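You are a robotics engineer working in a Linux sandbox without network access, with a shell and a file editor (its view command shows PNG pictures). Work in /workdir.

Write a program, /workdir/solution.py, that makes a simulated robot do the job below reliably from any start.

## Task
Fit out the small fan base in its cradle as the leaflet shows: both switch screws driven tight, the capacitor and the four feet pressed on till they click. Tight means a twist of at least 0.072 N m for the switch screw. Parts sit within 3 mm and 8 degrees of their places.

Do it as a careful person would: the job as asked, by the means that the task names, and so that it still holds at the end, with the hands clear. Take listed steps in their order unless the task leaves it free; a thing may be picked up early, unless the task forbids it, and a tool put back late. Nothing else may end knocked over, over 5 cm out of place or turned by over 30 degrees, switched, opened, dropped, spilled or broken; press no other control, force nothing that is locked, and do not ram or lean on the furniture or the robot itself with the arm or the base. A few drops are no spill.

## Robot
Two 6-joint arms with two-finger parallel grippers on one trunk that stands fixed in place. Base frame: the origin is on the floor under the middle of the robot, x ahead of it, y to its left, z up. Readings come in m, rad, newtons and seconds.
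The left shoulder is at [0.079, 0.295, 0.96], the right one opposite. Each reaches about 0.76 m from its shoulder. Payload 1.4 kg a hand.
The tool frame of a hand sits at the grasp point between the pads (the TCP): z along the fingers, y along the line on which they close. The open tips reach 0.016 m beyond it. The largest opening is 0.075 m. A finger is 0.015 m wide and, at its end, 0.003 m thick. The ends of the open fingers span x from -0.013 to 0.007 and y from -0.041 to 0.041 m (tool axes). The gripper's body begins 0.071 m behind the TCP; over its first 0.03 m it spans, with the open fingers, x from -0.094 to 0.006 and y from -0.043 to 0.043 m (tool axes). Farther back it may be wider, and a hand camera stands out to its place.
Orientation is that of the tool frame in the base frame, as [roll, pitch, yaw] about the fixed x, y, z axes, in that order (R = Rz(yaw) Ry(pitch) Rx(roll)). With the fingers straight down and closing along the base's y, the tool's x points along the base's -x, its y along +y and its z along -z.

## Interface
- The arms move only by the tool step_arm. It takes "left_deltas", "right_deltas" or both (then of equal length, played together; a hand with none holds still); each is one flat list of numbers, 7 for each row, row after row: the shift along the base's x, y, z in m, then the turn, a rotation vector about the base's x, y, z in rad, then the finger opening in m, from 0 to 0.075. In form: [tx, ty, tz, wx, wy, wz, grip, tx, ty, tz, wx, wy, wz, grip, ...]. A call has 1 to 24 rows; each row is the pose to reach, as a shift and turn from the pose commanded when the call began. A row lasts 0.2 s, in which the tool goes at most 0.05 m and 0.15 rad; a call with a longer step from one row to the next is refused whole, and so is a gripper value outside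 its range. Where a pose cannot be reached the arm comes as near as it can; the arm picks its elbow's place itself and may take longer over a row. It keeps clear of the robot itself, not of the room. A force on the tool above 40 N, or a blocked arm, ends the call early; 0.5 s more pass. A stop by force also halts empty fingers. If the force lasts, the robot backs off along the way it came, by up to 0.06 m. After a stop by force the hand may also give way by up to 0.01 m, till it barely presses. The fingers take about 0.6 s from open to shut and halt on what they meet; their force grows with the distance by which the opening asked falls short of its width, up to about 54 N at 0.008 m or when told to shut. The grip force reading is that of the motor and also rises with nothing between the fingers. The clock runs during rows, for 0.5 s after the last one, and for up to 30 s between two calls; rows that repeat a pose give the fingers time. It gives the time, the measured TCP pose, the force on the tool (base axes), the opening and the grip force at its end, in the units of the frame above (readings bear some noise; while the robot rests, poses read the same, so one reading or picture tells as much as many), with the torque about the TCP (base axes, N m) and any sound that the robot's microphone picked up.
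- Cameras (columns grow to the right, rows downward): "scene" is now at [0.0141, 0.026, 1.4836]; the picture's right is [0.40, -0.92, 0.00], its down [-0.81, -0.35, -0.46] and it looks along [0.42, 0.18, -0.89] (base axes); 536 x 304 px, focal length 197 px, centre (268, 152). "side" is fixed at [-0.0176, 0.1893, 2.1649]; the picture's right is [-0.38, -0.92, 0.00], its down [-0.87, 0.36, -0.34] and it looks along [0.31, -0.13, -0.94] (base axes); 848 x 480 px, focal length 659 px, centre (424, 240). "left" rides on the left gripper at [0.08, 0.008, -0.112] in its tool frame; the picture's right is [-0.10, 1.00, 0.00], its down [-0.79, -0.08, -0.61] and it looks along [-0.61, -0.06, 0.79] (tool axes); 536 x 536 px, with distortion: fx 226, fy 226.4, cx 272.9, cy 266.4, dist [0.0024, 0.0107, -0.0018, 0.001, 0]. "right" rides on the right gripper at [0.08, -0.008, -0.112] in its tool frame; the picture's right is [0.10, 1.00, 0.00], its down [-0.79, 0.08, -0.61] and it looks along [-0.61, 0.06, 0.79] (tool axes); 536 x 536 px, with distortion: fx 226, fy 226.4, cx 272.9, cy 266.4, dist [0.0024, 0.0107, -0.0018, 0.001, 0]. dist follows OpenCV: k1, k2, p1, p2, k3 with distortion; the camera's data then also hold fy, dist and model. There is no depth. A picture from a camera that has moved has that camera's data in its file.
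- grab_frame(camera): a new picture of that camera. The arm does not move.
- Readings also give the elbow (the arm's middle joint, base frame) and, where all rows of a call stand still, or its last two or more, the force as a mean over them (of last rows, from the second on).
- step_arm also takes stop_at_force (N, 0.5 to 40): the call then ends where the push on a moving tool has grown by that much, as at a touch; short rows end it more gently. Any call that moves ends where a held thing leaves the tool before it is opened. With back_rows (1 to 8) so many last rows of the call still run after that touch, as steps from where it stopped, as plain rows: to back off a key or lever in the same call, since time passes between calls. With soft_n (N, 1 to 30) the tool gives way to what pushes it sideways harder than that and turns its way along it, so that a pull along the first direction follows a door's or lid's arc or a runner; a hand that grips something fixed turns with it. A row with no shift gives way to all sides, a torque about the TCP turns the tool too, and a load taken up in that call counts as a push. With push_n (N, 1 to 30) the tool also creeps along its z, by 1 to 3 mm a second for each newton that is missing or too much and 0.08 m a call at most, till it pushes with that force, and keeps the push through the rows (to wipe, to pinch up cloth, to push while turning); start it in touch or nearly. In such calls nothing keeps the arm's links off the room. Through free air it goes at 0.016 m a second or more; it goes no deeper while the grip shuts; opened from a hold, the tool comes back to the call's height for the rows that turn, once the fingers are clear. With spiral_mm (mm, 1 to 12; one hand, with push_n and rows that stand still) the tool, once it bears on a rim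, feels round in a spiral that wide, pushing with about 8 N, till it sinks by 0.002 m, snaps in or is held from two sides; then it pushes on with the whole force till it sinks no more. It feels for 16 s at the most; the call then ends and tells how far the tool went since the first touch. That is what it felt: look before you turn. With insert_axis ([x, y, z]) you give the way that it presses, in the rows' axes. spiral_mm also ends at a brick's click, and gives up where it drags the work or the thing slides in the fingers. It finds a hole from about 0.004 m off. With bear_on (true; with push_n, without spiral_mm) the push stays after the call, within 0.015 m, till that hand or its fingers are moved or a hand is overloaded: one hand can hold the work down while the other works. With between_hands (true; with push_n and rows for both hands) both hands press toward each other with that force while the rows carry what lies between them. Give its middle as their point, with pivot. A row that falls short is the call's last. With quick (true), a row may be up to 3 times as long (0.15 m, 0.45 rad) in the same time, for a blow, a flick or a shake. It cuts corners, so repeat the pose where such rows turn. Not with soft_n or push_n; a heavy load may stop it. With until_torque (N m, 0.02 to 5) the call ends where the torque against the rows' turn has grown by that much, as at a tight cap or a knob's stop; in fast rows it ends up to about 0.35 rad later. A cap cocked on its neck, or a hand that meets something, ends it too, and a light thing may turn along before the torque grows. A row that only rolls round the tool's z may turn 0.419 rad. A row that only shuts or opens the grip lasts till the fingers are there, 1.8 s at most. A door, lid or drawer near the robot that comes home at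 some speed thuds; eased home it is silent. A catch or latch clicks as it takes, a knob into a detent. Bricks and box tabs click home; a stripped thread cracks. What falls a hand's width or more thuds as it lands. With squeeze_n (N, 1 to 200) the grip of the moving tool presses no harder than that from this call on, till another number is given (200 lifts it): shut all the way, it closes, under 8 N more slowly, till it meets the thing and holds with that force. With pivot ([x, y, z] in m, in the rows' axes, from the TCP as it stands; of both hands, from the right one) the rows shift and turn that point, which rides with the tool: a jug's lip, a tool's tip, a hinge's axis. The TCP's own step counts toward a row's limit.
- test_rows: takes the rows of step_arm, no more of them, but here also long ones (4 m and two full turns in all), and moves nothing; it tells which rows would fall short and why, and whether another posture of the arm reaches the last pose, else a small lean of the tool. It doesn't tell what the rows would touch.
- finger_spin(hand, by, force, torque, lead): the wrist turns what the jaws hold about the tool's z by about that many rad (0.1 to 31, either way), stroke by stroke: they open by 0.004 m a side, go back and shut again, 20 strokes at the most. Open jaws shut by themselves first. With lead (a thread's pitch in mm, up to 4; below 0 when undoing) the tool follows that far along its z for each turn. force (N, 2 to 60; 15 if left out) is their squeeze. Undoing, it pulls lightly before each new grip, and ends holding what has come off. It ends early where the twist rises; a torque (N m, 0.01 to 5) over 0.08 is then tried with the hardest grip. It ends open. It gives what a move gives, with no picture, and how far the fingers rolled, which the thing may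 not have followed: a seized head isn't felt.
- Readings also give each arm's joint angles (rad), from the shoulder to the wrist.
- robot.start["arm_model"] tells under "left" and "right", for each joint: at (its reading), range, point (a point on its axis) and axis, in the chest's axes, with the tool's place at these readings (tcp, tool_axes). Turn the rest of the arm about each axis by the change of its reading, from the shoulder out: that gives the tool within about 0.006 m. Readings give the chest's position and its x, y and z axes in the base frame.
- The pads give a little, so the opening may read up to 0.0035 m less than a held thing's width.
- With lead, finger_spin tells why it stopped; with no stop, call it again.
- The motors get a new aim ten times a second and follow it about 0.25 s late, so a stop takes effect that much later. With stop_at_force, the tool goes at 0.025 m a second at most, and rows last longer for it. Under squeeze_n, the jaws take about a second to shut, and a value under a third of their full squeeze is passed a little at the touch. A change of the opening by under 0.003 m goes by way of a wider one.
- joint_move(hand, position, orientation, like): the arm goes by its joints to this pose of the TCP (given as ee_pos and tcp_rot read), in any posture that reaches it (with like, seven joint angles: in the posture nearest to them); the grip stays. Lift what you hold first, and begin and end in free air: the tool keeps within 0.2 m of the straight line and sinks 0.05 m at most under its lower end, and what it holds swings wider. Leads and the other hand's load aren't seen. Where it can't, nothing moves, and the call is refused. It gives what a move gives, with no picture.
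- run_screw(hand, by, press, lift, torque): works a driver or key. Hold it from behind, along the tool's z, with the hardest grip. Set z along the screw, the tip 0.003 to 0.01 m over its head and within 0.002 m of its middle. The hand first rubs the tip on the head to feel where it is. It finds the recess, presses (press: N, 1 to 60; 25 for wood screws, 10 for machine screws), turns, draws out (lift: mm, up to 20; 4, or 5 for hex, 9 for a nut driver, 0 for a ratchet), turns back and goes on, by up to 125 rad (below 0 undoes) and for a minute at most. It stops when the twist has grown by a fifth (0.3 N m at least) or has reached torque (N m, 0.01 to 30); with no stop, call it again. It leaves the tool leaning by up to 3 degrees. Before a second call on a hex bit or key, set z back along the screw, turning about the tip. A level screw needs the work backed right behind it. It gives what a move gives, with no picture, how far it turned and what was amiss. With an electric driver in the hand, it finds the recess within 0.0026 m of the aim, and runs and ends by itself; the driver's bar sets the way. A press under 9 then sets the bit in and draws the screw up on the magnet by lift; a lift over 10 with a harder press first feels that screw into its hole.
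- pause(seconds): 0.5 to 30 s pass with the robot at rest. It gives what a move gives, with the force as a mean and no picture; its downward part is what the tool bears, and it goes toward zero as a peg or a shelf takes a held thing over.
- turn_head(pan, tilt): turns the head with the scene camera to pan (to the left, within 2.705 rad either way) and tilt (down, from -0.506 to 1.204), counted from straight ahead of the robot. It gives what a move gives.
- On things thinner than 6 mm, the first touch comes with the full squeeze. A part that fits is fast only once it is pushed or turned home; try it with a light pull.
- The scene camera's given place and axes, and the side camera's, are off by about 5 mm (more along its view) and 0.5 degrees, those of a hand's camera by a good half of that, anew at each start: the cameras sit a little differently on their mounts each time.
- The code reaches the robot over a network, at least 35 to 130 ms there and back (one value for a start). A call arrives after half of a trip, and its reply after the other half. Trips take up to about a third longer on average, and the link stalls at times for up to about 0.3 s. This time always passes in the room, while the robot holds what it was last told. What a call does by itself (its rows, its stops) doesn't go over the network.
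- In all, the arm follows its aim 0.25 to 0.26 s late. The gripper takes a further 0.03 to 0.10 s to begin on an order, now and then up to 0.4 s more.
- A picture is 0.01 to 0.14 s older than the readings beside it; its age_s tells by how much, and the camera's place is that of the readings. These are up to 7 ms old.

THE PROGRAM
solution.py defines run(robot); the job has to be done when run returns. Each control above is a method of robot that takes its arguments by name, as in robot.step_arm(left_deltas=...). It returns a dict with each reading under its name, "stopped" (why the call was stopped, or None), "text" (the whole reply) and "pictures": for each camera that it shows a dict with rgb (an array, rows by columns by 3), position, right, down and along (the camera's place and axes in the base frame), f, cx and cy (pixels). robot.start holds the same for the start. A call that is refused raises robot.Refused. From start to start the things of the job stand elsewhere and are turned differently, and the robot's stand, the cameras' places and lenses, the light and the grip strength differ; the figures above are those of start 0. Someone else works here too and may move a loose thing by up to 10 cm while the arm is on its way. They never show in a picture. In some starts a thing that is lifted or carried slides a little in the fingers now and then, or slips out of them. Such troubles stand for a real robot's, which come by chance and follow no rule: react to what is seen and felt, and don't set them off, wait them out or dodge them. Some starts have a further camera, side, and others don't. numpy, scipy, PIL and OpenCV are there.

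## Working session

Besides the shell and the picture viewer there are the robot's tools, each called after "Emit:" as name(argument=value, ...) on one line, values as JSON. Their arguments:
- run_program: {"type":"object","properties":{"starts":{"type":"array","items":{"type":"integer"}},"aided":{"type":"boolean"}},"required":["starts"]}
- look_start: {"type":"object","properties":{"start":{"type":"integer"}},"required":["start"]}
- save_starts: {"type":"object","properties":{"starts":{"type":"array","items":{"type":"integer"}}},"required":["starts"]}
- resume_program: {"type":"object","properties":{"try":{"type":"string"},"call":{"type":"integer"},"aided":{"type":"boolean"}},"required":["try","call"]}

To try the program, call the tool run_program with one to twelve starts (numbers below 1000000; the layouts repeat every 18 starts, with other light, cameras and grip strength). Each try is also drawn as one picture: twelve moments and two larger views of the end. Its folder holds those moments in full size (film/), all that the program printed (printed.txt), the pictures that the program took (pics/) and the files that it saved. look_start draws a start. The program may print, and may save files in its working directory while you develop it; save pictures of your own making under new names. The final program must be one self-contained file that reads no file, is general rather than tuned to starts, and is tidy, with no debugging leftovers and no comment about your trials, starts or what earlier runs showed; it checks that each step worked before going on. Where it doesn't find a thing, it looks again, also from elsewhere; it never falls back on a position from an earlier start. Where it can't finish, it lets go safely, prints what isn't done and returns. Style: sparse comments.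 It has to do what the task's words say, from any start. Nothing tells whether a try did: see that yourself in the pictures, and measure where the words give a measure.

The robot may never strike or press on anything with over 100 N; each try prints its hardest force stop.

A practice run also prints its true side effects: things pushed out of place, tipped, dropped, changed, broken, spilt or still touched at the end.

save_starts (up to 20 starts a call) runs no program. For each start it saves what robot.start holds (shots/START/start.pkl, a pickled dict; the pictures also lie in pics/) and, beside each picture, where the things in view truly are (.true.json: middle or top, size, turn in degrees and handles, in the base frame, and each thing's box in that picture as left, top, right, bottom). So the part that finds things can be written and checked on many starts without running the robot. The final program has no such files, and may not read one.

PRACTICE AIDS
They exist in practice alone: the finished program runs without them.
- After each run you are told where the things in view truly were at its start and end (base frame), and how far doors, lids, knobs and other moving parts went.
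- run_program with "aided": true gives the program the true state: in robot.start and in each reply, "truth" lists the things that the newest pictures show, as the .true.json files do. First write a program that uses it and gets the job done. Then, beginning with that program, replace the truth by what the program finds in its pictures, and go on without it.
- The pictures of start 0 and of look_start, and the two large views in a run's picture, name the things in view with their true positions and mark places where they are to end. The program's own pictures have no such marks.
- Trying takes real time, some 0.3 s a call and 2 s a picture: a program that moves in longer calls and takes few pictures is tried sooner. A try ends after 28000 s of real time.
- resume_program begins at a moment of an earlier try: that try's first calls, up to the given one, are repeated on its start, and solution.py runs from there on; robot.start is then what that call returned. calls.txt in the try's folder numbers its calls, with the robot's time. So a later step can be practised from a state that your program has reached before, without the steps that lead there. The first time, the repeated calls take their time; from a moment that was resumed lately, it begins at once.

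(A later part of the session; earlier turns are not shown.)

```bash
cd /workdir && cat src/find.py src/job.py tmp/e.py
```

```text
# ---------------------------------------------------------------- finding the parts

COMPASS = np.array([[math.cos(a), math.sin(a)] for a in np.arange(16) * math.pi / 8])
FAMILY = {GREY: (GREY, BENCH), RED: (RED,), YELLOW: (YELLOW,), BLUE: (BLUE,), GREEN: (GREEN, MAT), WOOD: (WOOD,)}
BENCH_TOP = np.array([(x, y, 0) for x in np.arange(-0.18, 0.14, 0.008) for y in np.arange(-0.32, 0.32, 0.008)])
USUALLY_AT = {'plate': (0, 0.3, 0), 'driver': (0.1, -0.3, 0)}


def paint(view, mask, shape, T, value=1):
    M = inv(view.T) @ T
    for corners in shape.corners:
        X = apply(M, corners)
        if (X[:, 2] > 0.005).sum() > 2:
            uv = view.pixels(X[X[:, 2] > 0.005])
            cv2.fillConvexPoly(mask, cv2.convexHull(np.round(uv * 8).astype(np.int32)), value, shift=3)
    return mask


def grown(mask, by):
    return cv2.dilate(mask.astype(np.uint8), cv2.getStructuringElement(cv2.MORPH_ELLIPSE, (2 * by + 1,) * 2)) > 0


def sort_colours(bench, view):
    """Gives the view a colour name for each pixel, its shade against the bench, and a mask of what stands out."""
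    top = apply(bench.base, BENCH_TOP)
    top = top[view.inside(view.project(top)) & (apply(inv(view.T), top)[:, 2] > 0.02)]
    L = np.log(view.img + 6)
    hue = np.stack([L[..., 0] - L[..., 1], L[..., 2] - L[..., 1]], -1)
    arm, (x, y) = view.arm, np.round(view.project(top[~view.hidden(top)])).astype(int).T
    bare = hue[y, x][(L[y, x, 1] > 3.8) & (np.linalg.norm(hue[y, x] - arm.tint, axis=1) < arm.tint_doubt)]
    if len(bare) > 60:
        arm.tint, arm.tint_doubt = np.median(bare, 0), 0.1
    tint = arm.tint
    view.colour = np.array([cdist(row - tint, HUES, 'sqeuclidean').argmin(1) for row in hue], np.uint8)
    light, plain = L[::4, ::4, 1], (view.colour[::4, ::4] == BENCH) & (L[::4, ::4, 1] > 3.6)
    weight = plain
    for _ in range(2):
        share = cv2.GaussianBlur(weight.astype(np.float32), (0, 0), 7)
        level = (cv2.GaussianBlur(light * weight, (0, 0), 7) + 5e-3) / (share + 1e-3)
        weight = plain & (abs(light - level) < 0.2)
    view.shade = (L[..., 1] - cv2.resize(level, L.shape[1::-1])).astype(np.float16)
    view.odd = (view.colour != BENCH) | (view.shade < -0.6) | (view.shade > 0.22)


class Blob:
    def __init__(self, view, pixels, unsure):
        reach = pixels @ COMPASS.T
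        ends = pixels[reach.argmax(0)]
        self.reach, self.middle = reach.max(0) + 0.4, pixels.mean(0)
        self.sure = ~unsure[ends[:, 1], ends[:, 0]]
        self.shade = float(np.median(view.shade[pixels[:, 1], pixels[:, 0]]))


def blobs(view, colour, hidden):
    mask = view.odd & np.isin(view.colour, FAMILY[colour]) & ~hidden
    others = view.odd & ~mask & ~hidden & (cv2.erode(view.odd.astype(np.uint8), np.ones((5, 5))) > 0)
    strong = np.isin(view.colour, (RED, YELLOW, BLUE, TEAL, GREEN, WOOD)) & others
    strong = cv2.morphologyEx(strong.astype(np.uint8), cv2.MORPH_OPEN, np.ones((4, 4)))
    if colour == GREY:
        mask &= ~grown(strong & (view.colour != WOOD), 2)
    unsure = grown(hidden, 2) | (grown(strong, 3) if colour == GREY else False) | (grown(others, 2) if colour == WOOD else False)
    unsure[:3], unsure[-3:], unsure[:, :3], unsure[:, -3:] = True, True, True, True
    solid = cv2.morphologyEx(mask.astype(np.uint8), cv2.MORPH_CLOSE, np.ones((3, 3)))
    if colour != GREY:
        solid = cv2.morphologyEx(solid, cv2.MORPH_OPEN, np.ones((3, 3)))
    count, names, stats, _ = cv2.connectedComponentsWithStats(solid)
    for k in np.nonzero(stats[1:, 4] > 14)[0] + 1:
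        x, y, w, h = stats[k, :4]
        yield Blob(view, np.argwhere(names[y:y + h, x:x + w] == k)[:, ::-1] + (x, y), unsure)


def guesses(view, blob, kind, floor):
    """Ways the part could lie to cover the blob, as (misfit, rest, pose), the best first."""
    out = []
    if blob.sure.sum() < 9:
        return out
    for index, rest in enumerate(kind.rests):
        upright = abs(rest[2, 2]) > 0.99
        yaws = np.arange(0, 2 * math.pi / (len(kind.turns) if upright else 1) - 1e-6, math.pi / 12)
        turned_ = np.array([flat(0, 0, floor, a) @ rest for a in yaws])
        pts = kind.blob @ turned_[:, :3, :3].transpose(0, 2, 1) + turned_[:, None, :3, 3]
        level = (pts[0, :, 2].max() + pts[0, :, 2].min()) / 2
        middle, weight = np.tile(blob.middle, (len(yaws), 1)), blob.sure + 0.02
        solver = np.linalg.pinv(COMPASS * weight[:, None]) * weight
        for turn in range(3):
            at = view.on_level(middle, level) * (1, 1, 0)
            uv = view.project((pts + at[:, None]).reshape(-1, 3)).reshape(len(yaws), -1, 2)
            reach = (uv @ COMPASS.T).max(1)
            step = (blob.reach - reach) @ solver.T
            left = blob.reach - reach - step @ COMPASS.T
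            left -= np.clip(np.average(left, 1, weight), -0.5, 0.5 if kind.colour == GREY else 1.2)[:, None]
            size = (reach[:, :8] + reach[:, 8:]).mean(1)
            misfit = np.sqrt(np.mean(np.where(blob.sure, left, np.maximum(left, 0)) ** 2, 1) * 16 / blob.sure.sum()) / (size + 10)
            middle = middle + step
            if misfit.min() > 0.2:
                break
        at = view.on_level(middle, level) * (1, 1, 0)
        dips = np.nonzero((misfit <= np.roll(misfit, 1)) & (misfit <= np.roll(misfit, -1)) & (misfit < 0.085))[0]
        out += [(misfit[k], index, shifted(turned_[k], at[k])) for k in dips]
    return sorted(out, key=lambda g: g[0] + 0.012 * (g[1] > 0))


def lying(kind, T, slack=0.004, spin=0.2):
    """The stiffness of a pose on the bench, for fit_edges."""
    R = np.kron(np.eye(2), T[:3, :3])
    height, lean = kind.give
    stiff = R.T @ np.diag(1 / np.square([slack, slack, height * MM, lean, lean, spin])) @ R
    stiff[5, 5] += 1e6 * kind.round
    return stiff


class Sighting:
    def __init__(self, name, rest, T, score, view):
        self.name, self.rest, self.T, self.score, self.view = name, rest, T, score, view
        self.at = apply(T, KINDS[name].middle)
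        self.weight = 1 / np.linalg.norm(self.at - view.T[:3, 3]) ** 2


def sightings(view, names, hidden, where, floor=TABLE):
    """The parts of these names that the picture may show at places which pass the test where."""
    out = []
    for colour in {KINDS[name].colour for name in names}:
        for blob in blobs(view, colour, hidden):
            if view.rays(blob.middle)[0, 2] > -0.15 or not where(view.on_level(blob.middle, floor + 0.012)[0]):
                continue
            options = [(misfit + 0.012 * (rest > 0), name, rest, T) for name in names
                       if KINDS[name].colour == colour and KINDS[name].off_shade(blob.shade) < 0.35
                       for misfit, rest, T in guesses(view, blob, KINDS[name], floor)[:3]]
            options.sort(key=lambda o: o[0])
            for misfit, name, rest, T in options[:4]:
                if misfit < options[0][0] + 0.03:
                    kind = KINDS[name]
                    reaches = (8, 6, 4, 3, 2, 1.5) if kind.shape.ball[3] > 0.04 else (3, 2, 1.5, 1.5)
                    fit = fit_edges(kind.shape, T, [view], lying(kind, T), reaches)
                    score = fit.share - 7 * misfit - kind.off_shade(blob.shade) - 0.015 * (~blob.sure).sum()
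                    out.append(Sighting(name, rest, fit.T, score, view))
                    out[-1].dbg = (fit.share, misfit, blob.shade, blob.sure.sum())
    return out


def plate_sightings(view, base, hidden):
    """The plate is too large to show as a whole blob: its outline is slid over the picture as seen from above."""
    kind, step, size = KINDS['plate'], 0.004, (140, 270)
    pts = apply(base, np.indices((*size, 1)).reshape(3, -1).T * step + (-0.3, -0.54, 0.013))
    X = apply(inv(view.T), pts)
    uv = view.pixels(X)
    ok = view.inside(uv) & (X[:, 2] > 0.02) & (np.linalg.norm(X, axis=1) < 0.6)
    x, y = np.round(uv[ok]).astype(int).T
    field = np.zeros(len(pts), np.float32)
    field[ok] = np.where((view.colour[y, x] == GREY) & (view.shade[y, x] < -0.1), 1, -1) * ~hidden[y, x]
    if (field > 0).sum() < 800:
        return []
    cells, best = (np.indices((69, 69, 1)).reshape(3, -1).T - (34, 34, 0)) * step, (1.15, None)
    for yaw in np.radians(np.arange(0, 180, 6)):
        d = kind.shape.depth(cells @ rot(EZ * yaw) + EZ * 0.001)
        inner, ring = d < 0, (d > 0.002) & (d < 0.014)
        match = cv2.filter2D(field.reshape(size), -1, (inner / inner.sum() - ring / ring.sum()).reshape(69, 69), borderType=cv2.BORDER_CONSTANT)
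        if match.max() > best[0]:
            best = match.max(), flat(*(pts[match.argmax()] - EZ * 0.003), yaw_of(base) + yaw)
    if best[1] is None:
        return []
    fit = fit_edges(kind.shape, best[1], [view], lying(kind, best[1]), (8, 6, 5, 4, 3, 2, 1.5, 1.5))
    return [Sighting('plate', 0, fit.T, fit.share * best[0] / 1.7, view)]


def agree(seen, wanted):
    """Sort sightings into things, the best attested first. wanted: how many there are of each name."""
    wanted, found = dict(wanted), []
    seen = [s for s in seen if s.score > 0.2]
    while True:
        best = (0.0, None)
        for seed in seen:
            if wanted.get(seed.name, 0) > 0:
                near, votes = 0.006 + 0.1 * KINDS[seed.name].shape.ball[3], {}
                for s in seen:
                    if (s.name, s.rest) == (seed.name, seed.rest) and np.linalg.norm(s.at - seed.at) < near:
                        votes[s.view] = max(votes.get(s.view, 0), (s.score - 0.2) ** 2 * s.weight * (0.75 if s.rest else 1))
                merit = sum(votes.values()) + (seed.score - 0.2) ** 2 * seed.weight
                best = (merit, seed) if merit > best[0] else best
        merit, seed = best
        if seed is None:
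            return found
        seed.merit = merit
        found.append(seed)
        wanted[seed.name] -= 1
        back, shape = inv(seed.T), KINDS[seed.name].shape
        seen = [s for s in seen if shape.depth(apply(back, [s.at]))[0] > 0.006 or {s.name, seed.name} == {'driver', 'tool block'}]


class Clutter:
    """The space taken by whatever else stands on the bench, carved out of the pictures."""
    STEP, LOW, CELLS = 0.005, np.array([-0.32, -0.56, 0.003]), (104, 200, 20)

    def __init__(self, base, views, things):
        self.back = inv(base)
        cells = (*self.CELLS[:2], 10)
        pts = apply(base, np.indices(cells).reshape(3, -1).T * self.STEP + self.LOW)
        empty, filled, low = np.zeros(len(pts), bool), np.zeros(len(pts), int), np.arange(len(pts))
        for view, known in views:
            X = apply(inv(view.T), pts[low])
            uv = view.pixels(X)
            ok = view.inside(uv) & (X[:, 2] > 0.02) & (np.linalg.norm(X, axis=1) < 0.5)
            x, y = np.round(uv[ok]).astype(int).T
            odd = cv2.morphologyEx((view.odd & (view.colour != MAT)).astype(np.uint8), cv2.MORPH_OPEN, np.ones((3, 3))) > 0
            empty[low[ok]] |= ~grown(odd | known, 2)[y, x]
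            filled[low[ok]] += (odd & ~known)[y, x]
            low = low[~empty[low]]
        solid = ndimage.binary_opening(((filled > 1) & ~empty).reshape(cells), np.ones((2, 2, 1)))
        floor = pts[::cells[2]]
        taken = solid.any(2)
        for plate in (t for t in things if t.name == 'plate'):
            taken |= (plate.shape.depth(apply(inv(plate.T), floor) * (1, 1, 0)) < 0.01).reshape(taken.shape)
        self.floor = ndimage.distance_transform_edt(~taken).astype(np.float32) * self.STEP
        # among the parts of the job, what is left over is shadow or lies flat
        own = ConvexHull(np.vstack([apply(base, CRADLE.hull)] + [apply(t.T, t.shape.hull) for t in things])[:, :2]).equations
        solid[((floor[:, :2] @ own[:, :2].T + own[:, 2]).max(1) < 0.02).reshape(taken.shape)] = False
        solid = np.pad(solid, ((0, 0), (0, 0), (0, self.CELLS[2] - cells[2])))
        solid[0, 0, 0] = True
        self.field = ndimage.distance_transform_edt(~solid).astype(np.float32) * self.STEP - 0.002

    def distance(self, pts):
        cell = (apply(self.back, pts) - self.LOW) / self.STEP
        return ndimage.map_coordinates(self.field, cell.T, order=1, mode='nearest') + np.maximum(cell[:, 2] - self.CELLS[2], 0) * self.STEP

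    def bare(self, pts):
        """How far round the points the bench top is bare."""
        return ndimage.map_coordinates(self.floor, ((apply(self.back, pts) - self.LOW) / self.STEP).T[:2], order=1, mode='nearest')


def screened(bench, view, wide=False):
    """The pixels in which the robot, the fixtures or the known things may stand."""
    if not hasattr(view, 'odd'):
        sort_colours(bench, view)
    hands, rest, leaflet = np.zeros((3,) + view.odd.shape, np.uint8)
    paint(view, hands, hand_shape(round(view.gap / MM)), view.tool)
    paint(view, hands, hand_shape(round(view.beside[1] / MM)), view.beside[0])
    for shape, T in bench.solids():
        paint(view, leaflet if shape is LEAFLET else rest, shape, T)
    leaflet = grown(leaflet, 2) & ~np.isin(view.colour, (YELLOW, WOOD, BENCH))
    return grown(hands, 4) | leaflet | (grown(rest, 3) if wide else grown(rest & view.odd, 1))


def study(bench, view, names):
    def on_bench(p):
        x, y, _ = apply(inv(bench.base), p)
        return -0.35 < x < 0.3 and -0.55 < y < 0.45 and np.linalg.norm(p - view.T[:3, 3]) < 0.55

    bench.dress(view)
    view.hiders += [(BASE, bench.base, 0), (CRADLE, bench.base, 0)]
    hidden = screened(bench, view)
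    seen = sightings(view, [name for name in names if name != 'plate'], hidden, on_bench)
    seen += plate_sightings(view, bench.base, hidden) if 'plate' in names else []
    vars(view).pop('img', None)
    return seen


def glance(bench, target, distance, **how):
    """A picture of the point by the nearer free hand."""
    for arm in sorted(bench.arms, key=lambda a: np.linalg.norm(target - a.root)):
        if arm.load is None:
            if np.linalg.norm((bench.other(arm).tool()[:3, 3] - target)[:2]) < 0.25:
                bench.park(bench.other(arm))
            view = bench.look_at(arm, target, distance, **how)
            if view is not None:
                return view
    return None


def search(bench, wanted, views, near=None):
    """Find the wanted things: in the pictures at hand, by a closer look at what is in doubt, and by looking round."""
    seen = [s for view in views for s in study(bench, view, list(wanted))]
    spots = [(-0.16, y, 0) for y in (0, -0.25, 0.25)] + [(0.12, y, 0) for y in (0.1, -0.1, -0.3)] + [(0, 0.3, 0), (0, -0.3, 0)]
    spots, checked = list(apply(bench.base, spots)), []
    if near is not None:
        spots = [np.r_[near[:2] + 0.09 * d, TABLE] for d in [np.zeros(2), *COMPASS[2::4]]] + spots
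    for _ in range(20):
        found = agree(seen, wanted)
        missing = [name for name in wanted if sum(s.name == name for s in found) < wanted[name] and 'block' not in name]
        looks = [sum(np.linalg.norm(s.at - p) < 0.02 for p in checked) for s in found]
        doubtful = [(s, n) for s, n in zip(found, looks) if n < (s.merit < 12 and s.rest > 0) + (s.merit < 5 or s.rest > 0) and 'block' not in s.name]
        say('search', [(s.name, s.rest, round(float(s.merit), 1)) for s in found if s.merit < 9 or s.rest], 'missing', missing)
        if doubtful:
            s, n = doubtful[0]
            checked.append(s.at)
            view = glance(bench, s.at, 0.13 + 1.6 * KINDS[s.name].shape.ball[3], **({'spin': 1.1} if n else {}))
        elif missing and spots:
            k = min(range(len(spots)), key=lambda k: np.linalg.norm(spots[k] - apply(bench.base, USUALLY_AT[missing[0]]))) \
                if missing[0] in USUALLY_AT and near is None else 0
            view = glance(bench, spots.pop(k), 0.32 if 'plate' in missing else 0.24)
        else:
            break
        if view is not None:
            views.append(view)
            new = study(bench, view, list(wanted))
            if doubtful and not view.hidden(s.at[None])[0] and not any(np.linalg.norm(o.at - s.at) < 0.015 and o.score > 0.2 for o in new):
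                seen = [o for o in seen if o.name != s.name or np.linalg.norm(o.at - s.at) > 0.015]
            seen += new
    return agree(seen, wanted)


def recover(bench, thing, near):
    """Find a thing again that is not where it was."""
    thing.T = None
    found = search(bench, {thing.name: 1}, [], near)
    if not found:
        raise Trouble('the %s is not to be found' % thing.name)
    thing.T, thing.rest = found[0].T, found[0].rest


def survey(bench):
    """Calibrate both arms on the base, and find every part."""
    views = []
    for arm in bench.arms:
        arm.anchor()
        bench.park(arm)
    bench.find_base()
    for arm in bench.arms:
        own = []
        for spin, tilt, grip in ((0, 0.2, OPEN), (1.3, 0.2, 0.05), (-1.3, 0.2, 0.03), (0, 0.7, OPEN)):
            arm.grip = grip
            own.append(bench.look_at(arm, apply(bench.base, (0, 0, 0.06)), 0.24, spin=spin, tilt=tilt))
        arm.grip = 0.02
        spots = [(-0.16, 0.22, 0.24), (-0.17, 0, 0.24), (0.12, 0.06, 0.24), (0.02, 0.28, 0.32), (0.12, -0.12, 0.24)] if arm.side > 0 else \
            [(-0.17, -0.12, 0.24), (-0.14, -0.32, 0.24), (0.11, -0.3, 0.28), (0.1, -0.14, 0.24)]
        own += [bench.look_at(arm, apply(bench.base, (x, y, 0)), distance) for x, y, distance in spots]
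        own = [view for view in own if view is not None]
        arm.measure_mount(own)
        for view in own:
            vars(view).pop('img', None)
        views += own
        bench.park(arm)
    for _ in range(3):
        bench.rig.improve()
    bench.learning = False
    for s in search(bench, {name: NUMBER.get(name, 1) for name in KINDS}, views):
        bench.things.append(Thing(s.name, s.T, s.rest))
    bench.clutter = Clutter(bench.base, [(view, screened(bench, view, True)) for view in views], bench.things)
    bench.ceiling, bench.front = TABLE, min(apply(inv(bench.base), t.at)[0] for t in bench.things)


# ---------------------------------------------------------------- the job

def let_go(bench):
    """Lay down what the hands hold and take them clear."""
    for arm in bench.arms:
        try:
            if arm.load:
                arm.anchor()
                back_off(bench, arm)
                put_aside(bench, arm)
        except Trouble:
            arm.load = None
        if arm.load is None and bench.rig and bench.room(arm, arm.tool(), alone=True)[0] < 0.01:
            back_off(bench, arm)
        bench.park(arm)


def job(bench):
    survey(bench)
    for seat in SEATS[:7]:
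        fit_part(bench, seat)
    Driving(bench).run(SEATS[5:7])
    for seat in SEATS[7:11]:
        fit_part(bench, seat)
    bring_feet_round(bench)
    for seat in SEATS[11:]:
        fit_part(bench, seat)
TODO={0:[4,5,6,11],1:[2,10,11,12,13],3:['B',11,12,13,14,15],4:[0,1,2,3,4],5:[8,9,10,11,12],7:['B',11,12,13,14,15],10:[0,1,2,3,4,10],13:[2,4,5,6,9],2:[4,5,6,'F'],6:[4,5,6,'F'],15:[7,8,9,11,12,13],17:[4,5,6,'D']}
def run(robot):
    robot=Spy(robot)
    try:
        W=Bench(robot);survey(W);patch(W);checkpoint(W,'survey')
        steps(W,TODO[START%18])
        for a in W.arms: W.park(a)
    except Exception: trouble()
    finish(robot)
```

```bash
cd /workdir && cat src/screw.py
```

```text
# ---------------------------------------------------------------- driving the screws

def driver_grip(lean, height):
    return pose(rot(-EY * math.radians(lean)) @ DOWN, (0, 0, height * MM))


def sweep(bench, arm, G, at, lifts, but=None):
    """The longest run of turns, clockwise, through which the hand can hold the upright driver with its tip at the point."""
    yaws = math.atan2(*(at - arm.root)[1::-1]) + np.radians(np.arange(180, -181, -5))
    ok = np.ones(len(yaws), bool)
    for lift in lifts:
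        tools = np.array([flat(*(at + EZ * lift), yaw) @ G for yaw in yaws])
        ok &= arm.reach(tools)[1] > 0.03
        if ok.any():
            ok[ok] = bench.room(arm, tools[ok], hand_balls(23, arm.side), but=but, alone=True) > 0.005
    names = ndimage.label(ok)[0]
    return yaws[names == np.bincount(names[ok]).argmax()] if ok.any() else yaws[:0]


def handle_end(view, T):
    """How far along its axis the driver is from T, by the lower end of its yellow handle; None if that does not show."""
    eye = apply(inv(T), view.T[:3, 3])
    front, s = unit(eye * (1, 1, 0)), np.arange(-25, 25, 0.25) * MM
    pts = [front * 0.0063 + np.cross(EZ, front) * u + np.outer(0.060 + s, EZ) for u in (-0.0015, 0, 0.0015)]
    c = view.colours(view.project(apply(T, np.vstack(pts)))).reshape(3, -1, 3).mean(0)
    yellow = (c[:, :2].min(1) - c[:, 2]) / (c.max(1) + 20)
    k = np.argmin(np.cumsum(yellow - 0.42))
    if not 16 < k < len(s) - 16 or yellow[k:k + 16].mean() < 0.45:
        return None
    return s[k - 8 + np.argmax(ndimage.gaussian_filter1d(c[:, :2].min(1) - c[:, 2], 2, order=1)[k - 8:k + 9])]


class Stand:
    """A hole that the driver can stand in: in its block, or in a post of the base while it changes hands."""

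    def __init__(self, top, depth, play, block=None):
        self.own, self.depth, self.play, self.block = np.array(top), depth, play, block

    def top(self, bench):
        return apply(self.block.T if self.block else bench.base, self.own)

    def yaws(self, bench, arm, G, driver):
        return sweep(bench, arm, G, self.top(bench), (-self.depth, 0.008), driver)

    def look(self, bench, arm):
        view = bench.look(arm)
        if self.block:
            unhide(view, self.block.T)
            first = self.block.T
            starts = [shifted(first, np.r_[d, 0] * 0.004) for d in ((0, 0), *COMPASS[::4])]
            fit = best_fit(view, TOOL_BLOCK, starts, lying(self.block.kind, first, 0.003, 0.03), first, (5, 4, 3, 2, 1.5, 1.5))
            say('  block', 'share %.2f n %d base %.2f' % (fit.share, fit.count, view.share), (fit.T - first)[:3, 3] * 1e3, pic=(view, TOOL_BLOCK, fit.T))
            if fit.share > 0.45:
                self.block.T = fit.T
            view.hiders.append((TOOL_BLOCK, self.block.T, 0))
        return view


def middle(yaws):
    return yaws[len(yaws) // 2]


class Driving:
    """Turns the screws by swinging the hand round the upright driver, a quarter turn at a time."""
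    GRIPS = [(lean, height) for lean in (20, 30, 40, 48, 56, 63, 70) for height in (82, 100)]
    ASIDES = [(0, 0), (0, 0), (2.5, 0), (-2.5, 0), (0, 2), (0, -2), (5, 0), (-5, 0), (2.5, 2), (-2.5, -2), (2.5, -2), (-2.5, 2)]
    STROKE, HEAD, RECESS = math.radians(112), 0.016, 0.0028

    def __init__(self, bench):
        self.bench, self.arm = bench, None
        self.driver, block = (next((t for t in bench.things if t.name == name), None) for name in ('driver', 'tool block'))
        if self.driver is None or block is None:
            raise Trouble('the driver or its block is not to be found')
        self.block, self.posts = Stand((0, 0, 0.046), 0.04, 0.001, block), [Stand(np.r_[at, POST] * MM, 0.02, 0.0007) for at in POSTS[2:]]
        self.stand, self.home = self.block, yaw_of(self.driver.T)

    def facing(self):
        """The held driver's pose in the tool frame, turned about its axis so that x points away from the hand."""
        x = self.driver.held[2, :3]
        return self.driver.held @ flat(0, 0, 0, math.atan2(x[1], x[0]))

    def tip(self):
        return (self.arm.tool() @ self.driver.held)[:3, 3]

    def tool(self, tip, yaw):
        return flat(*tip, yaw) @ inv(self.facing())

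    def see(self, stand=None):
        view = stand.look(self.bench, self.arm) if stand else self.bench.look(self.arm)
        slide = handle_end(view, view.load)
        if slide is not None:
            self.driver.held = self.driver.held @ pose(None, EZ * slide)
        if slide is None or abs(slide) > 0.001: say('  slide', slide)
        self.view = view
        return view

    def swing(self, point):
        """Turn the driver about its handle, as it does in the pads, so that its tip lies on the upright line through the point."""
        d = apply(inv(self.arm.tool() @ self.driver.held), np.r_[point[:2], self.tip()[2]]) / 0.11
        self.driver.held = self.driver.held @ pose(None, EZ * 0.11) @ pose(rot((d[1], -d[0], 0))) @ pose(None, -EZ * 0.11)

    def sight(self, view, stand, wide):
        """Find how the driver leans in its stand."""
        driver, top = self.driver, stand.top(self.bench)
        unhide(view, driver.T)
        hinge = pose(None, EZ * (top[2] - driver.T[2, 3]))
        prior = pose(driver.T[:3, :3], top) @ inv(hinge)
        A = adjoint(inv(hinge))
        stiff = A.T @ np.diag(1 / np.square([stand.play, stand.play, 0.001] + [0.1 if wide else 0.015] * 2 + [1e-3])) @ A
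        leans = [(0, 0)] + ([d * r for r, n in ((0.06, 3), (0.12, 2), (0.18, 1)) for d in COMPASS[::n]] if wide else list(COMPASS[::4] * 0.03))
        fit = best_fit(view, DRIVER, [prior @ hinge @ pose(rot((*d, 0))) @ inv(hinge) for d in leans], stiff, prior, (6, 4, 3, 2, 1.5, 1.5))
        say('  sight', 'share %.2f n %d' % (fit.share, fit.count), 'lean', fit.T[:2, 2] * 1e3, 'tip z %.1f' % (fit.T[2, 3] * 1e3), tru('screwdriver'), pic=(view, DRIVER, fit.T))
        if fit.share > 0.35:
            driver.T = fit.T
        return fit.share > 0.35

    def take(self, arm, G, yaw):
        bench, driver, stand = self.bench, self.driver, self.stand
        bench.park(bench.other(arm))

        def at(back):
            """The closing pads set it upright between them; along them the hand goes by how it leans."""
            top, turn = stand.top(bench), flat(0, 0, 0, yaw)
            lean = pose(rot(EY * math.asin(driver.T[:3, 2] @ turn[:3, 0])))
            return pose(None, top) @ turn @ lean @ pose(None, EZ * (driver.T[2, 3] - top[2])) @ G @ pose(None, -EZ * back)

        def watched(back):
            self.sight(stand.look(bench, arm), stand, False)
            return at(back)

        arm.grip = OPEN
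        if not (bench.face(arm, stand.top(bench) + EZ * 0.05, 0.22) and self.sight(stand.look(bench, arm), stand, True)):
            raise Trouble('the driver is not in its stand')
        bench.go(arm, arm.solve(at(0.05))[0])
        arm.follow([arm.solve(watched(0.025))[0], arm.solve(at(0))[0]], pace=0.4)
        off = arm.settle(lambda: watched(0), leeway(flat(0, 0, 0, yaw)[:3, :3], (2, 1.3, 2), (20, 25, 50)), tries=6)
        arm.fingers(0)
        say('take driver', arm.name, 'off %.1f gap %.1f' % (off, arm.gap * 1e3), tru('screwdriver'))
        if not 0.017 < arm.gap < 0.026:
            arm.fingers(OPEN)
            back_off(bench, arm, driver, 0.06)
            raise Trouble('the driver is not gripped')
        stand.look(bench, arm)
        slip = untwist(inv(at(0)) @ arm.tool())
        driver.held = inv(G @ twist(slip * (1, 0, 1, 0, 1, 0))) @ flat(0, 0, 0, yaw_of(driver.T) - yaw)
        depth, start = stand.top(bench)[2] - driver.T[2, 3], arm.tool()
        driver.T, driver.width, arm.load, self.arm, self.stand = None, 0.0234, driver, arm, None
        axis = (start @ driver.held)[:3, 2]
        arm.follow([arm.solve(shifted(start, axis * s))[0] for s in np.linspace(0, depth + 0.015, 6)[1:]], pace=0.3)
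        view = self.see()
        unhide(view, view.load)
        T = view.tool @ self.facing()
        fit = fit_edges(DRIVER, T, [view], [3e-4, 0.002, 3e-4, 0.02, 0.002, 0.001], (5, 4, 3, 2, 1.5, 1.5))
        say('  in hand', 'share %.2f' % fit.share, untwist(inv(T) @ fit.T) * 1e3, 'grip', untwist(G @ self.facing()) * 1e3, tru('screwdriver'), pic=(view, DRIVER, fit.T))
        if fit.share > 0.4:
            driver.held = inv(view.tool) @ fit.T @ inv(self.facing()) @ driver.held

    def hover(self, point, yaw, stand=None):
        arm, tool = self.arm, self.tool(point, yaw)
        self.bench.go(arm, self.bench.raised(arm, arm.solve(tool)[0], 0.03))
        self.see(stand)
        arm.follow([arm.solve(self.tool(point + EZ * 0.008, yaw))[0]], pace=0.3)

    def point(self, where, yaw, fine, stand=None):
        def watched():
            self.see(stand)
            return self.tool(where(), yaw)

        n = len(self.arm.dbg)
        off = aim(self.arm, watched, self.driver.held[:3, 3], 0.005, fine, 30, 70, 6)
        say(' point %.1f n %d q2 %.2f' % (off, len(self.arm.dbg) - n, self.arm.q[2]), (self.tip() - where()) * 1e3)
        return off

    def put(self, stand, yaw):
        bench, arm, driver = self.bench, self.arm, self.driver
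        self.hover(stand.top(bench), yaw, stand)

        def depth():
            self.see(stand)
            say('  depth', (self.tip() - stand.top(bench)) * 1e3, tru('screwdriver'))
            return (stand.top(bench) - self.tip())[2]

        for aside in ((0, 0), (3, 0), (-3, 0), (0, 2.5), (0, -2.5), (5.5, 0), (-5.5, 0), (8, 0), (-8, 0)):
            aside = apply(flat(0, 0, 0, yaw), (*aside, 0)) * MM
            for _ in range(3):
                if self.point(lambda: stand.top(bench) + aside, yaw, 1.0, stand) < 2:
                    break
                arm.follow([arm.solve(self.tool(stand.top(bench) + EZ * z, yaw))[0] for z in (0.02, 0.008)], pace=0.3)
            arm.dip((self.tip() - stand.top(bench))[2] + 0.007)
            arm.shake([arm.q, arm.solve(self.tool(stand.top(bench) + aside - EZ * 0.009, yaw))[0]], [0.9] * 4, -EZ * 2, driver.held[:3, 3])
            if depth() > 0.005:
                break
            arm.follow([arm.solve(self.tool(stand.top(bench) + EZ * 0.008, yaw))[0]], pace=0.3)
        else:
            raise Trouble('the driver does not go into its stand')
        self.swing(stand.top(bench))
        deep = (stand.top(bench) - self.tip())[2]
        while deep < 0.04:
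            path = [arm.solve(self.tool(stand.top(bench) - EZ * (deep + s), yaw))[0] for s in (0.006, 0.012)]
            arm.shake([arm.q] + path, [0.8] * 4, -EZ * 1.5, driver.held[:3, 3])
            before, deep = deep, depth()
            if deep < before + 0.003:
                break
        arm.shake([arm.q], [0.6] * 2)
        T, tool = arm.tool() @ driver.held, arm.tool()
        driver.T, driver.held, arm.load, self.arm, self.stand = flat(*(stand.top(bench) - EZ * deep), yaw_of(T)), None, None, None, stand
        arm.fingers(OPEN)
        arm.follow([arm.solve(tool @ pose(None, -EZ * s))[0] for s in (0.02, 0.04, 0.06)], pace=0.4)
        say('stood', 'deep %.1f' % (deep * 1e3), 'yaw off home %.0f' % math.degrees(wrap(yaw_of(T) - self.home)), tru('screwdriver'))

    def turns(self, arm, G, seat):
        return sweep(self.bench, arm, G, apply(self.bench.base @ seat.T, EZ * self.HEAD), (-0.007, 0.007), self.driver)

    def ready(self, arm, G, seat, creep=0.0):
        """How much more than a stroke the hand can swing at the screw, also after the driver has crept in the pads."""
        leans = [G @ pose(rot(EY * a)) for a in {0, creep}]
        return min(np.ptp(yaws) if len(yaws) else 0 for yaws in (self.turns(arm, H, seat) for H in leans)) - self.STROKE

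    def grips(self):
        return [(arm, driver_grip(lean, height), abs(lean - 45) / 30 + abs(height - 100) / 30) for arm in self.bench.arms for lean, height in self.GRIPS]

    def fetch(self, seats):
        """Get the driver into a hand that can turn the first of the screws, by way of a post if need be."""
        bench, driver = self.bench, self.driver
        for arm in bench.arms:
            arm.fix = np.eye(4)
        options = []
        for arm, G, cost in self.grips():
            spare = [self.ready(arm, G, seat, -0.1) for seat in seats]
            if spare[0] > 0:
                options.append((cost + sum(3 * (s <= 0) - min(max(s, 0), 0.5) for s in spare), arm, G))
        if self.stand is self.block:
            direct = [(cost, arm, G, self.block.yaws(bench, arm, G, driver)) for cost, arm, G in options]
            direct = [option for option in direct if len(option[3]) > 2]
            if direct:
                _, arm, G, yaws = min(direct, key=lambda o: o[0])
                say('direct', arm.name, np.degrees(math.acos(-G[2, 2])), G[2, 3], np.degrees(yaws[[0, -1]]))
                return self.take(arm, G, middle(yaws))
            first = [(cost - 0.05 * min(12, len(yaws), max(len(p.yaws(bench, arm, G, driver)) for p in self.posts)) * 5, arm, G, yaws)
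                     for arm, G, cost in self.grips() for yaws in [self.block.yaws(bench, arm, G, driver)] if len(yaws)]
            if not first:
                raise Trouble('the driver is out of reach')
            _, arm, G, yaws = min(first, key=lambda o: o[0])
            say('first', arm.name, np.degrees(math.acos(-G[2, 2])), G[2, 3], np.degrees(yaws[[0, -1]]))
            self.take(arm, G, middle(yaws))
        ways = []
        for post in self.posts if self.arm else [self.stand]:
            puts = post.yaws(bench, self.arm, inv(self.facing()), driver) if self.arm else np.zeros(9)
            for cost, arm, G in sorted(options, key=lambda o: o[0])[:6] if len(puts) else []:
                yaws = post.yaws(bench, arm, G, driver)
                if len(yaws):
                    ways.append((cost + 5 / len(puts) + 5 / len(yaws), post, middle(puts), arm, G, middle(yaws)))
        if not ways:
            raise Trouble('no hand can turn the screw')
        _, post, put, arm, G, yaw = min(ways, key=lambda w: w[0])
        say('relay', post.own * 1e3, arm.name, np.degrees(math.acos(-G[2, 2])), G[2, 3])
        if self.arm:
            self.put(post, put)
        self.take(arm, G, yaw)

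    def put_back(self):
        """Stand the driver in its block, turned as it was found."""
        bench, driver = self.bench, self.driver

        def edge(yaws):
            return 1 / np.minimum(np.arange(len(yaws)) + 1, len(yaws) - np.arange(len(yaws))) ** 2

        for last in (False, True):
            arm, G = self.arm, inv(self.facing())
            arm.fix = np.eye(4)
            ahead = yaw_of(G @ driver.held) - self.home
            yaws = self.block.yaws(bench, arm, G, driver)
            cost = (wrap(yaws + ahead) / 0.15) ** 2 + edge(yaws)
            if len(yaws) and (last or cost.min() < 3):
                return self.put(self.block, yaws[cost.argmin()])
            ways = []
            for other, H, own in self.grips():
                c = self.block.yaws(bench, other, H, driver)
                for post in self.posts if len(c) else []:
                    a, b = post.yaws(bench, arm, G, driver), post.yaws(bench, other, H, driver)
                    if len(a) and len(b):
                        (A, B, C), (ea, eb, ec) = np.ix_(a, b, c), np.ix_(edge(a), edge(b), edge(c))
                        cost = (wrap(A + ahead - B + C) / 0.15) ** 2 + 3 * (ea + eb + ec)
                        i, j, _ = np.unravel_index(cost.argmin(), cost.shape)
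                        ways.append((cost.min() + own, post, a[i], other, H, b[j]))
            if last or not ways:
                break
            _, post, put, other, H, yaw = min(ways, key=lambda w: w[0])
            say('relay back', post.own * 1e3, other.name, np.degrees(math.acos(-H[2, 2])), H[2, 3])
            self.put(post, put)
            self.take(other, H, yaw)
        raise Trouble('the driver cannot be put back')

    def tighten(self, seat, seats):
        """The tip's height tells whether it is in the recess and whether the screw goes down; the twist tells when it is tight."""
        bench, driver = self.bench, self.driver
        head = apply(bench.base @ seat.T, EZ * self.HEAD)
        top, misses, levels, twists, end = head, 0, [], [], None
        for stroke in range(self.MOST):
            if self.arm is None or self.ready(self.arm, inv(self.facing()), seat) < -0.1:
                self.fetch(seats)
                levels, twists, end = [], [], None
            arm = self.arm
            yaws = self.turns(arm, inv(self.facing()), seat)
            span = min(self.STROKE, np.ptp(yaws))
            if end is None:
                end = middle(yaws) - span / 2
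                self.hover(top, end + span)
            end = np.clip(end, yaws[-1], yaws[0] - span)
            now = end + wrap(yaw_of(arm.tool() @ self.facing()) - end - span / 2) + span / 2
            arm.follow([arm.solve(self.tool(top + EZ * 0.008, yaw))[0] for yaw in np.linspace(now, end + span, 8)[1:]])
            aside = np.array(self.ASIDES[misses % len(self.ASIDES)]) * MM

            def place(yaw, z):
                return apply(flat(head[0], head[1], z, yaw), (*aside, 0))

            if self.point(lambda: place(end + span, top[2]), end + span, 0.9) > 3:
                continue
            arm.dip(self.tip()[2] - top[2] + 0.006)
            self.see()
            level, felt, tight = self.tip()[2], [], False
            say(' dip', stroke, (self.tip() - top) * 1e3, 'aside', aside * 1e3)
            for piece in range(3 * (level > top[2] - 0.0072)):
                path = np.linspace(end + span * (1 - piece / 3), end + span * (2 - piece) / 3, 4)[1:]
                arm.follow([arm.solve(self.tool(place(yaw, level), yaw))[0] for yaw in path], force=-EZ * (5 if stroke < 15 else 7), at=driver.held[:3, 3])
                felt.append(arm.reply[arm.name + '_ft_torque'][2])
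                tight = felt[-1] > (np.median(twists, 0)[piece] + 0.24 if len(twists) > 2 else 0.42)
                if tight:
                    break
            self.see()
            sunk = top[2] - self.tip()[2]
            say(' end', stroke, (arm.tool() @ self.facing())[:3, :3].T @ (self.tip() - head) * 1e3, 'sunk %.1f' % (sunk * 1e3), 'felt', felt, 'lean %.0f' % math.degrees(math.acos(-driver.held[2, 2])),
                [(c[0][2], c[1]) for c in tru('screw', head)], pic=(self.view, SCREW, shifted(bench.base @ seat.T, top - head)) if stroke % 6 == 0 else None)
            engaged = felt and (0.0015 if levels else -0.002) < sunk < 0.0075 and np.linalg.norm((self.tip() - head)[:2]) < 0.008
            if engaged:
                levels.append(self.tip()[2])
                twists += [felt] * (len(felt) == 3)
                top = np.r_[head[:2], np.clip(top[2] - (sunk - self.RECESS) * 0.6, head[2] - 0.009, head[2] + 0.002)]
            stalled = len(levels) > 7 and np.mean(levels[-8:-5]) - np.mean(levels[-3:]) < 0.0003
            if engaged and not (stalled and aside.any()):
                self.swing(head)
            misses = misses + 1 if stalled or not engaged else 0
            tool = arm.tool()
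            arm.follow([arm.solve(shifted(tool, EZ * z))[0] for z in (0.002, sunk + 0.008)], pace=0.5)
            if tight and engaged:
                say('TIGHT', stroke)
                return
            if misses > len(self.ASIDES) and not levels:
                break
        if self.MOST < 40: return
        raise Trouble('a switch screw is not tight')

    MOST = 60

    def run(self, seats):
        for k, seat in enumerate(seats):
            self.tighten(seat, seats[k:])
        self.put_back()
```

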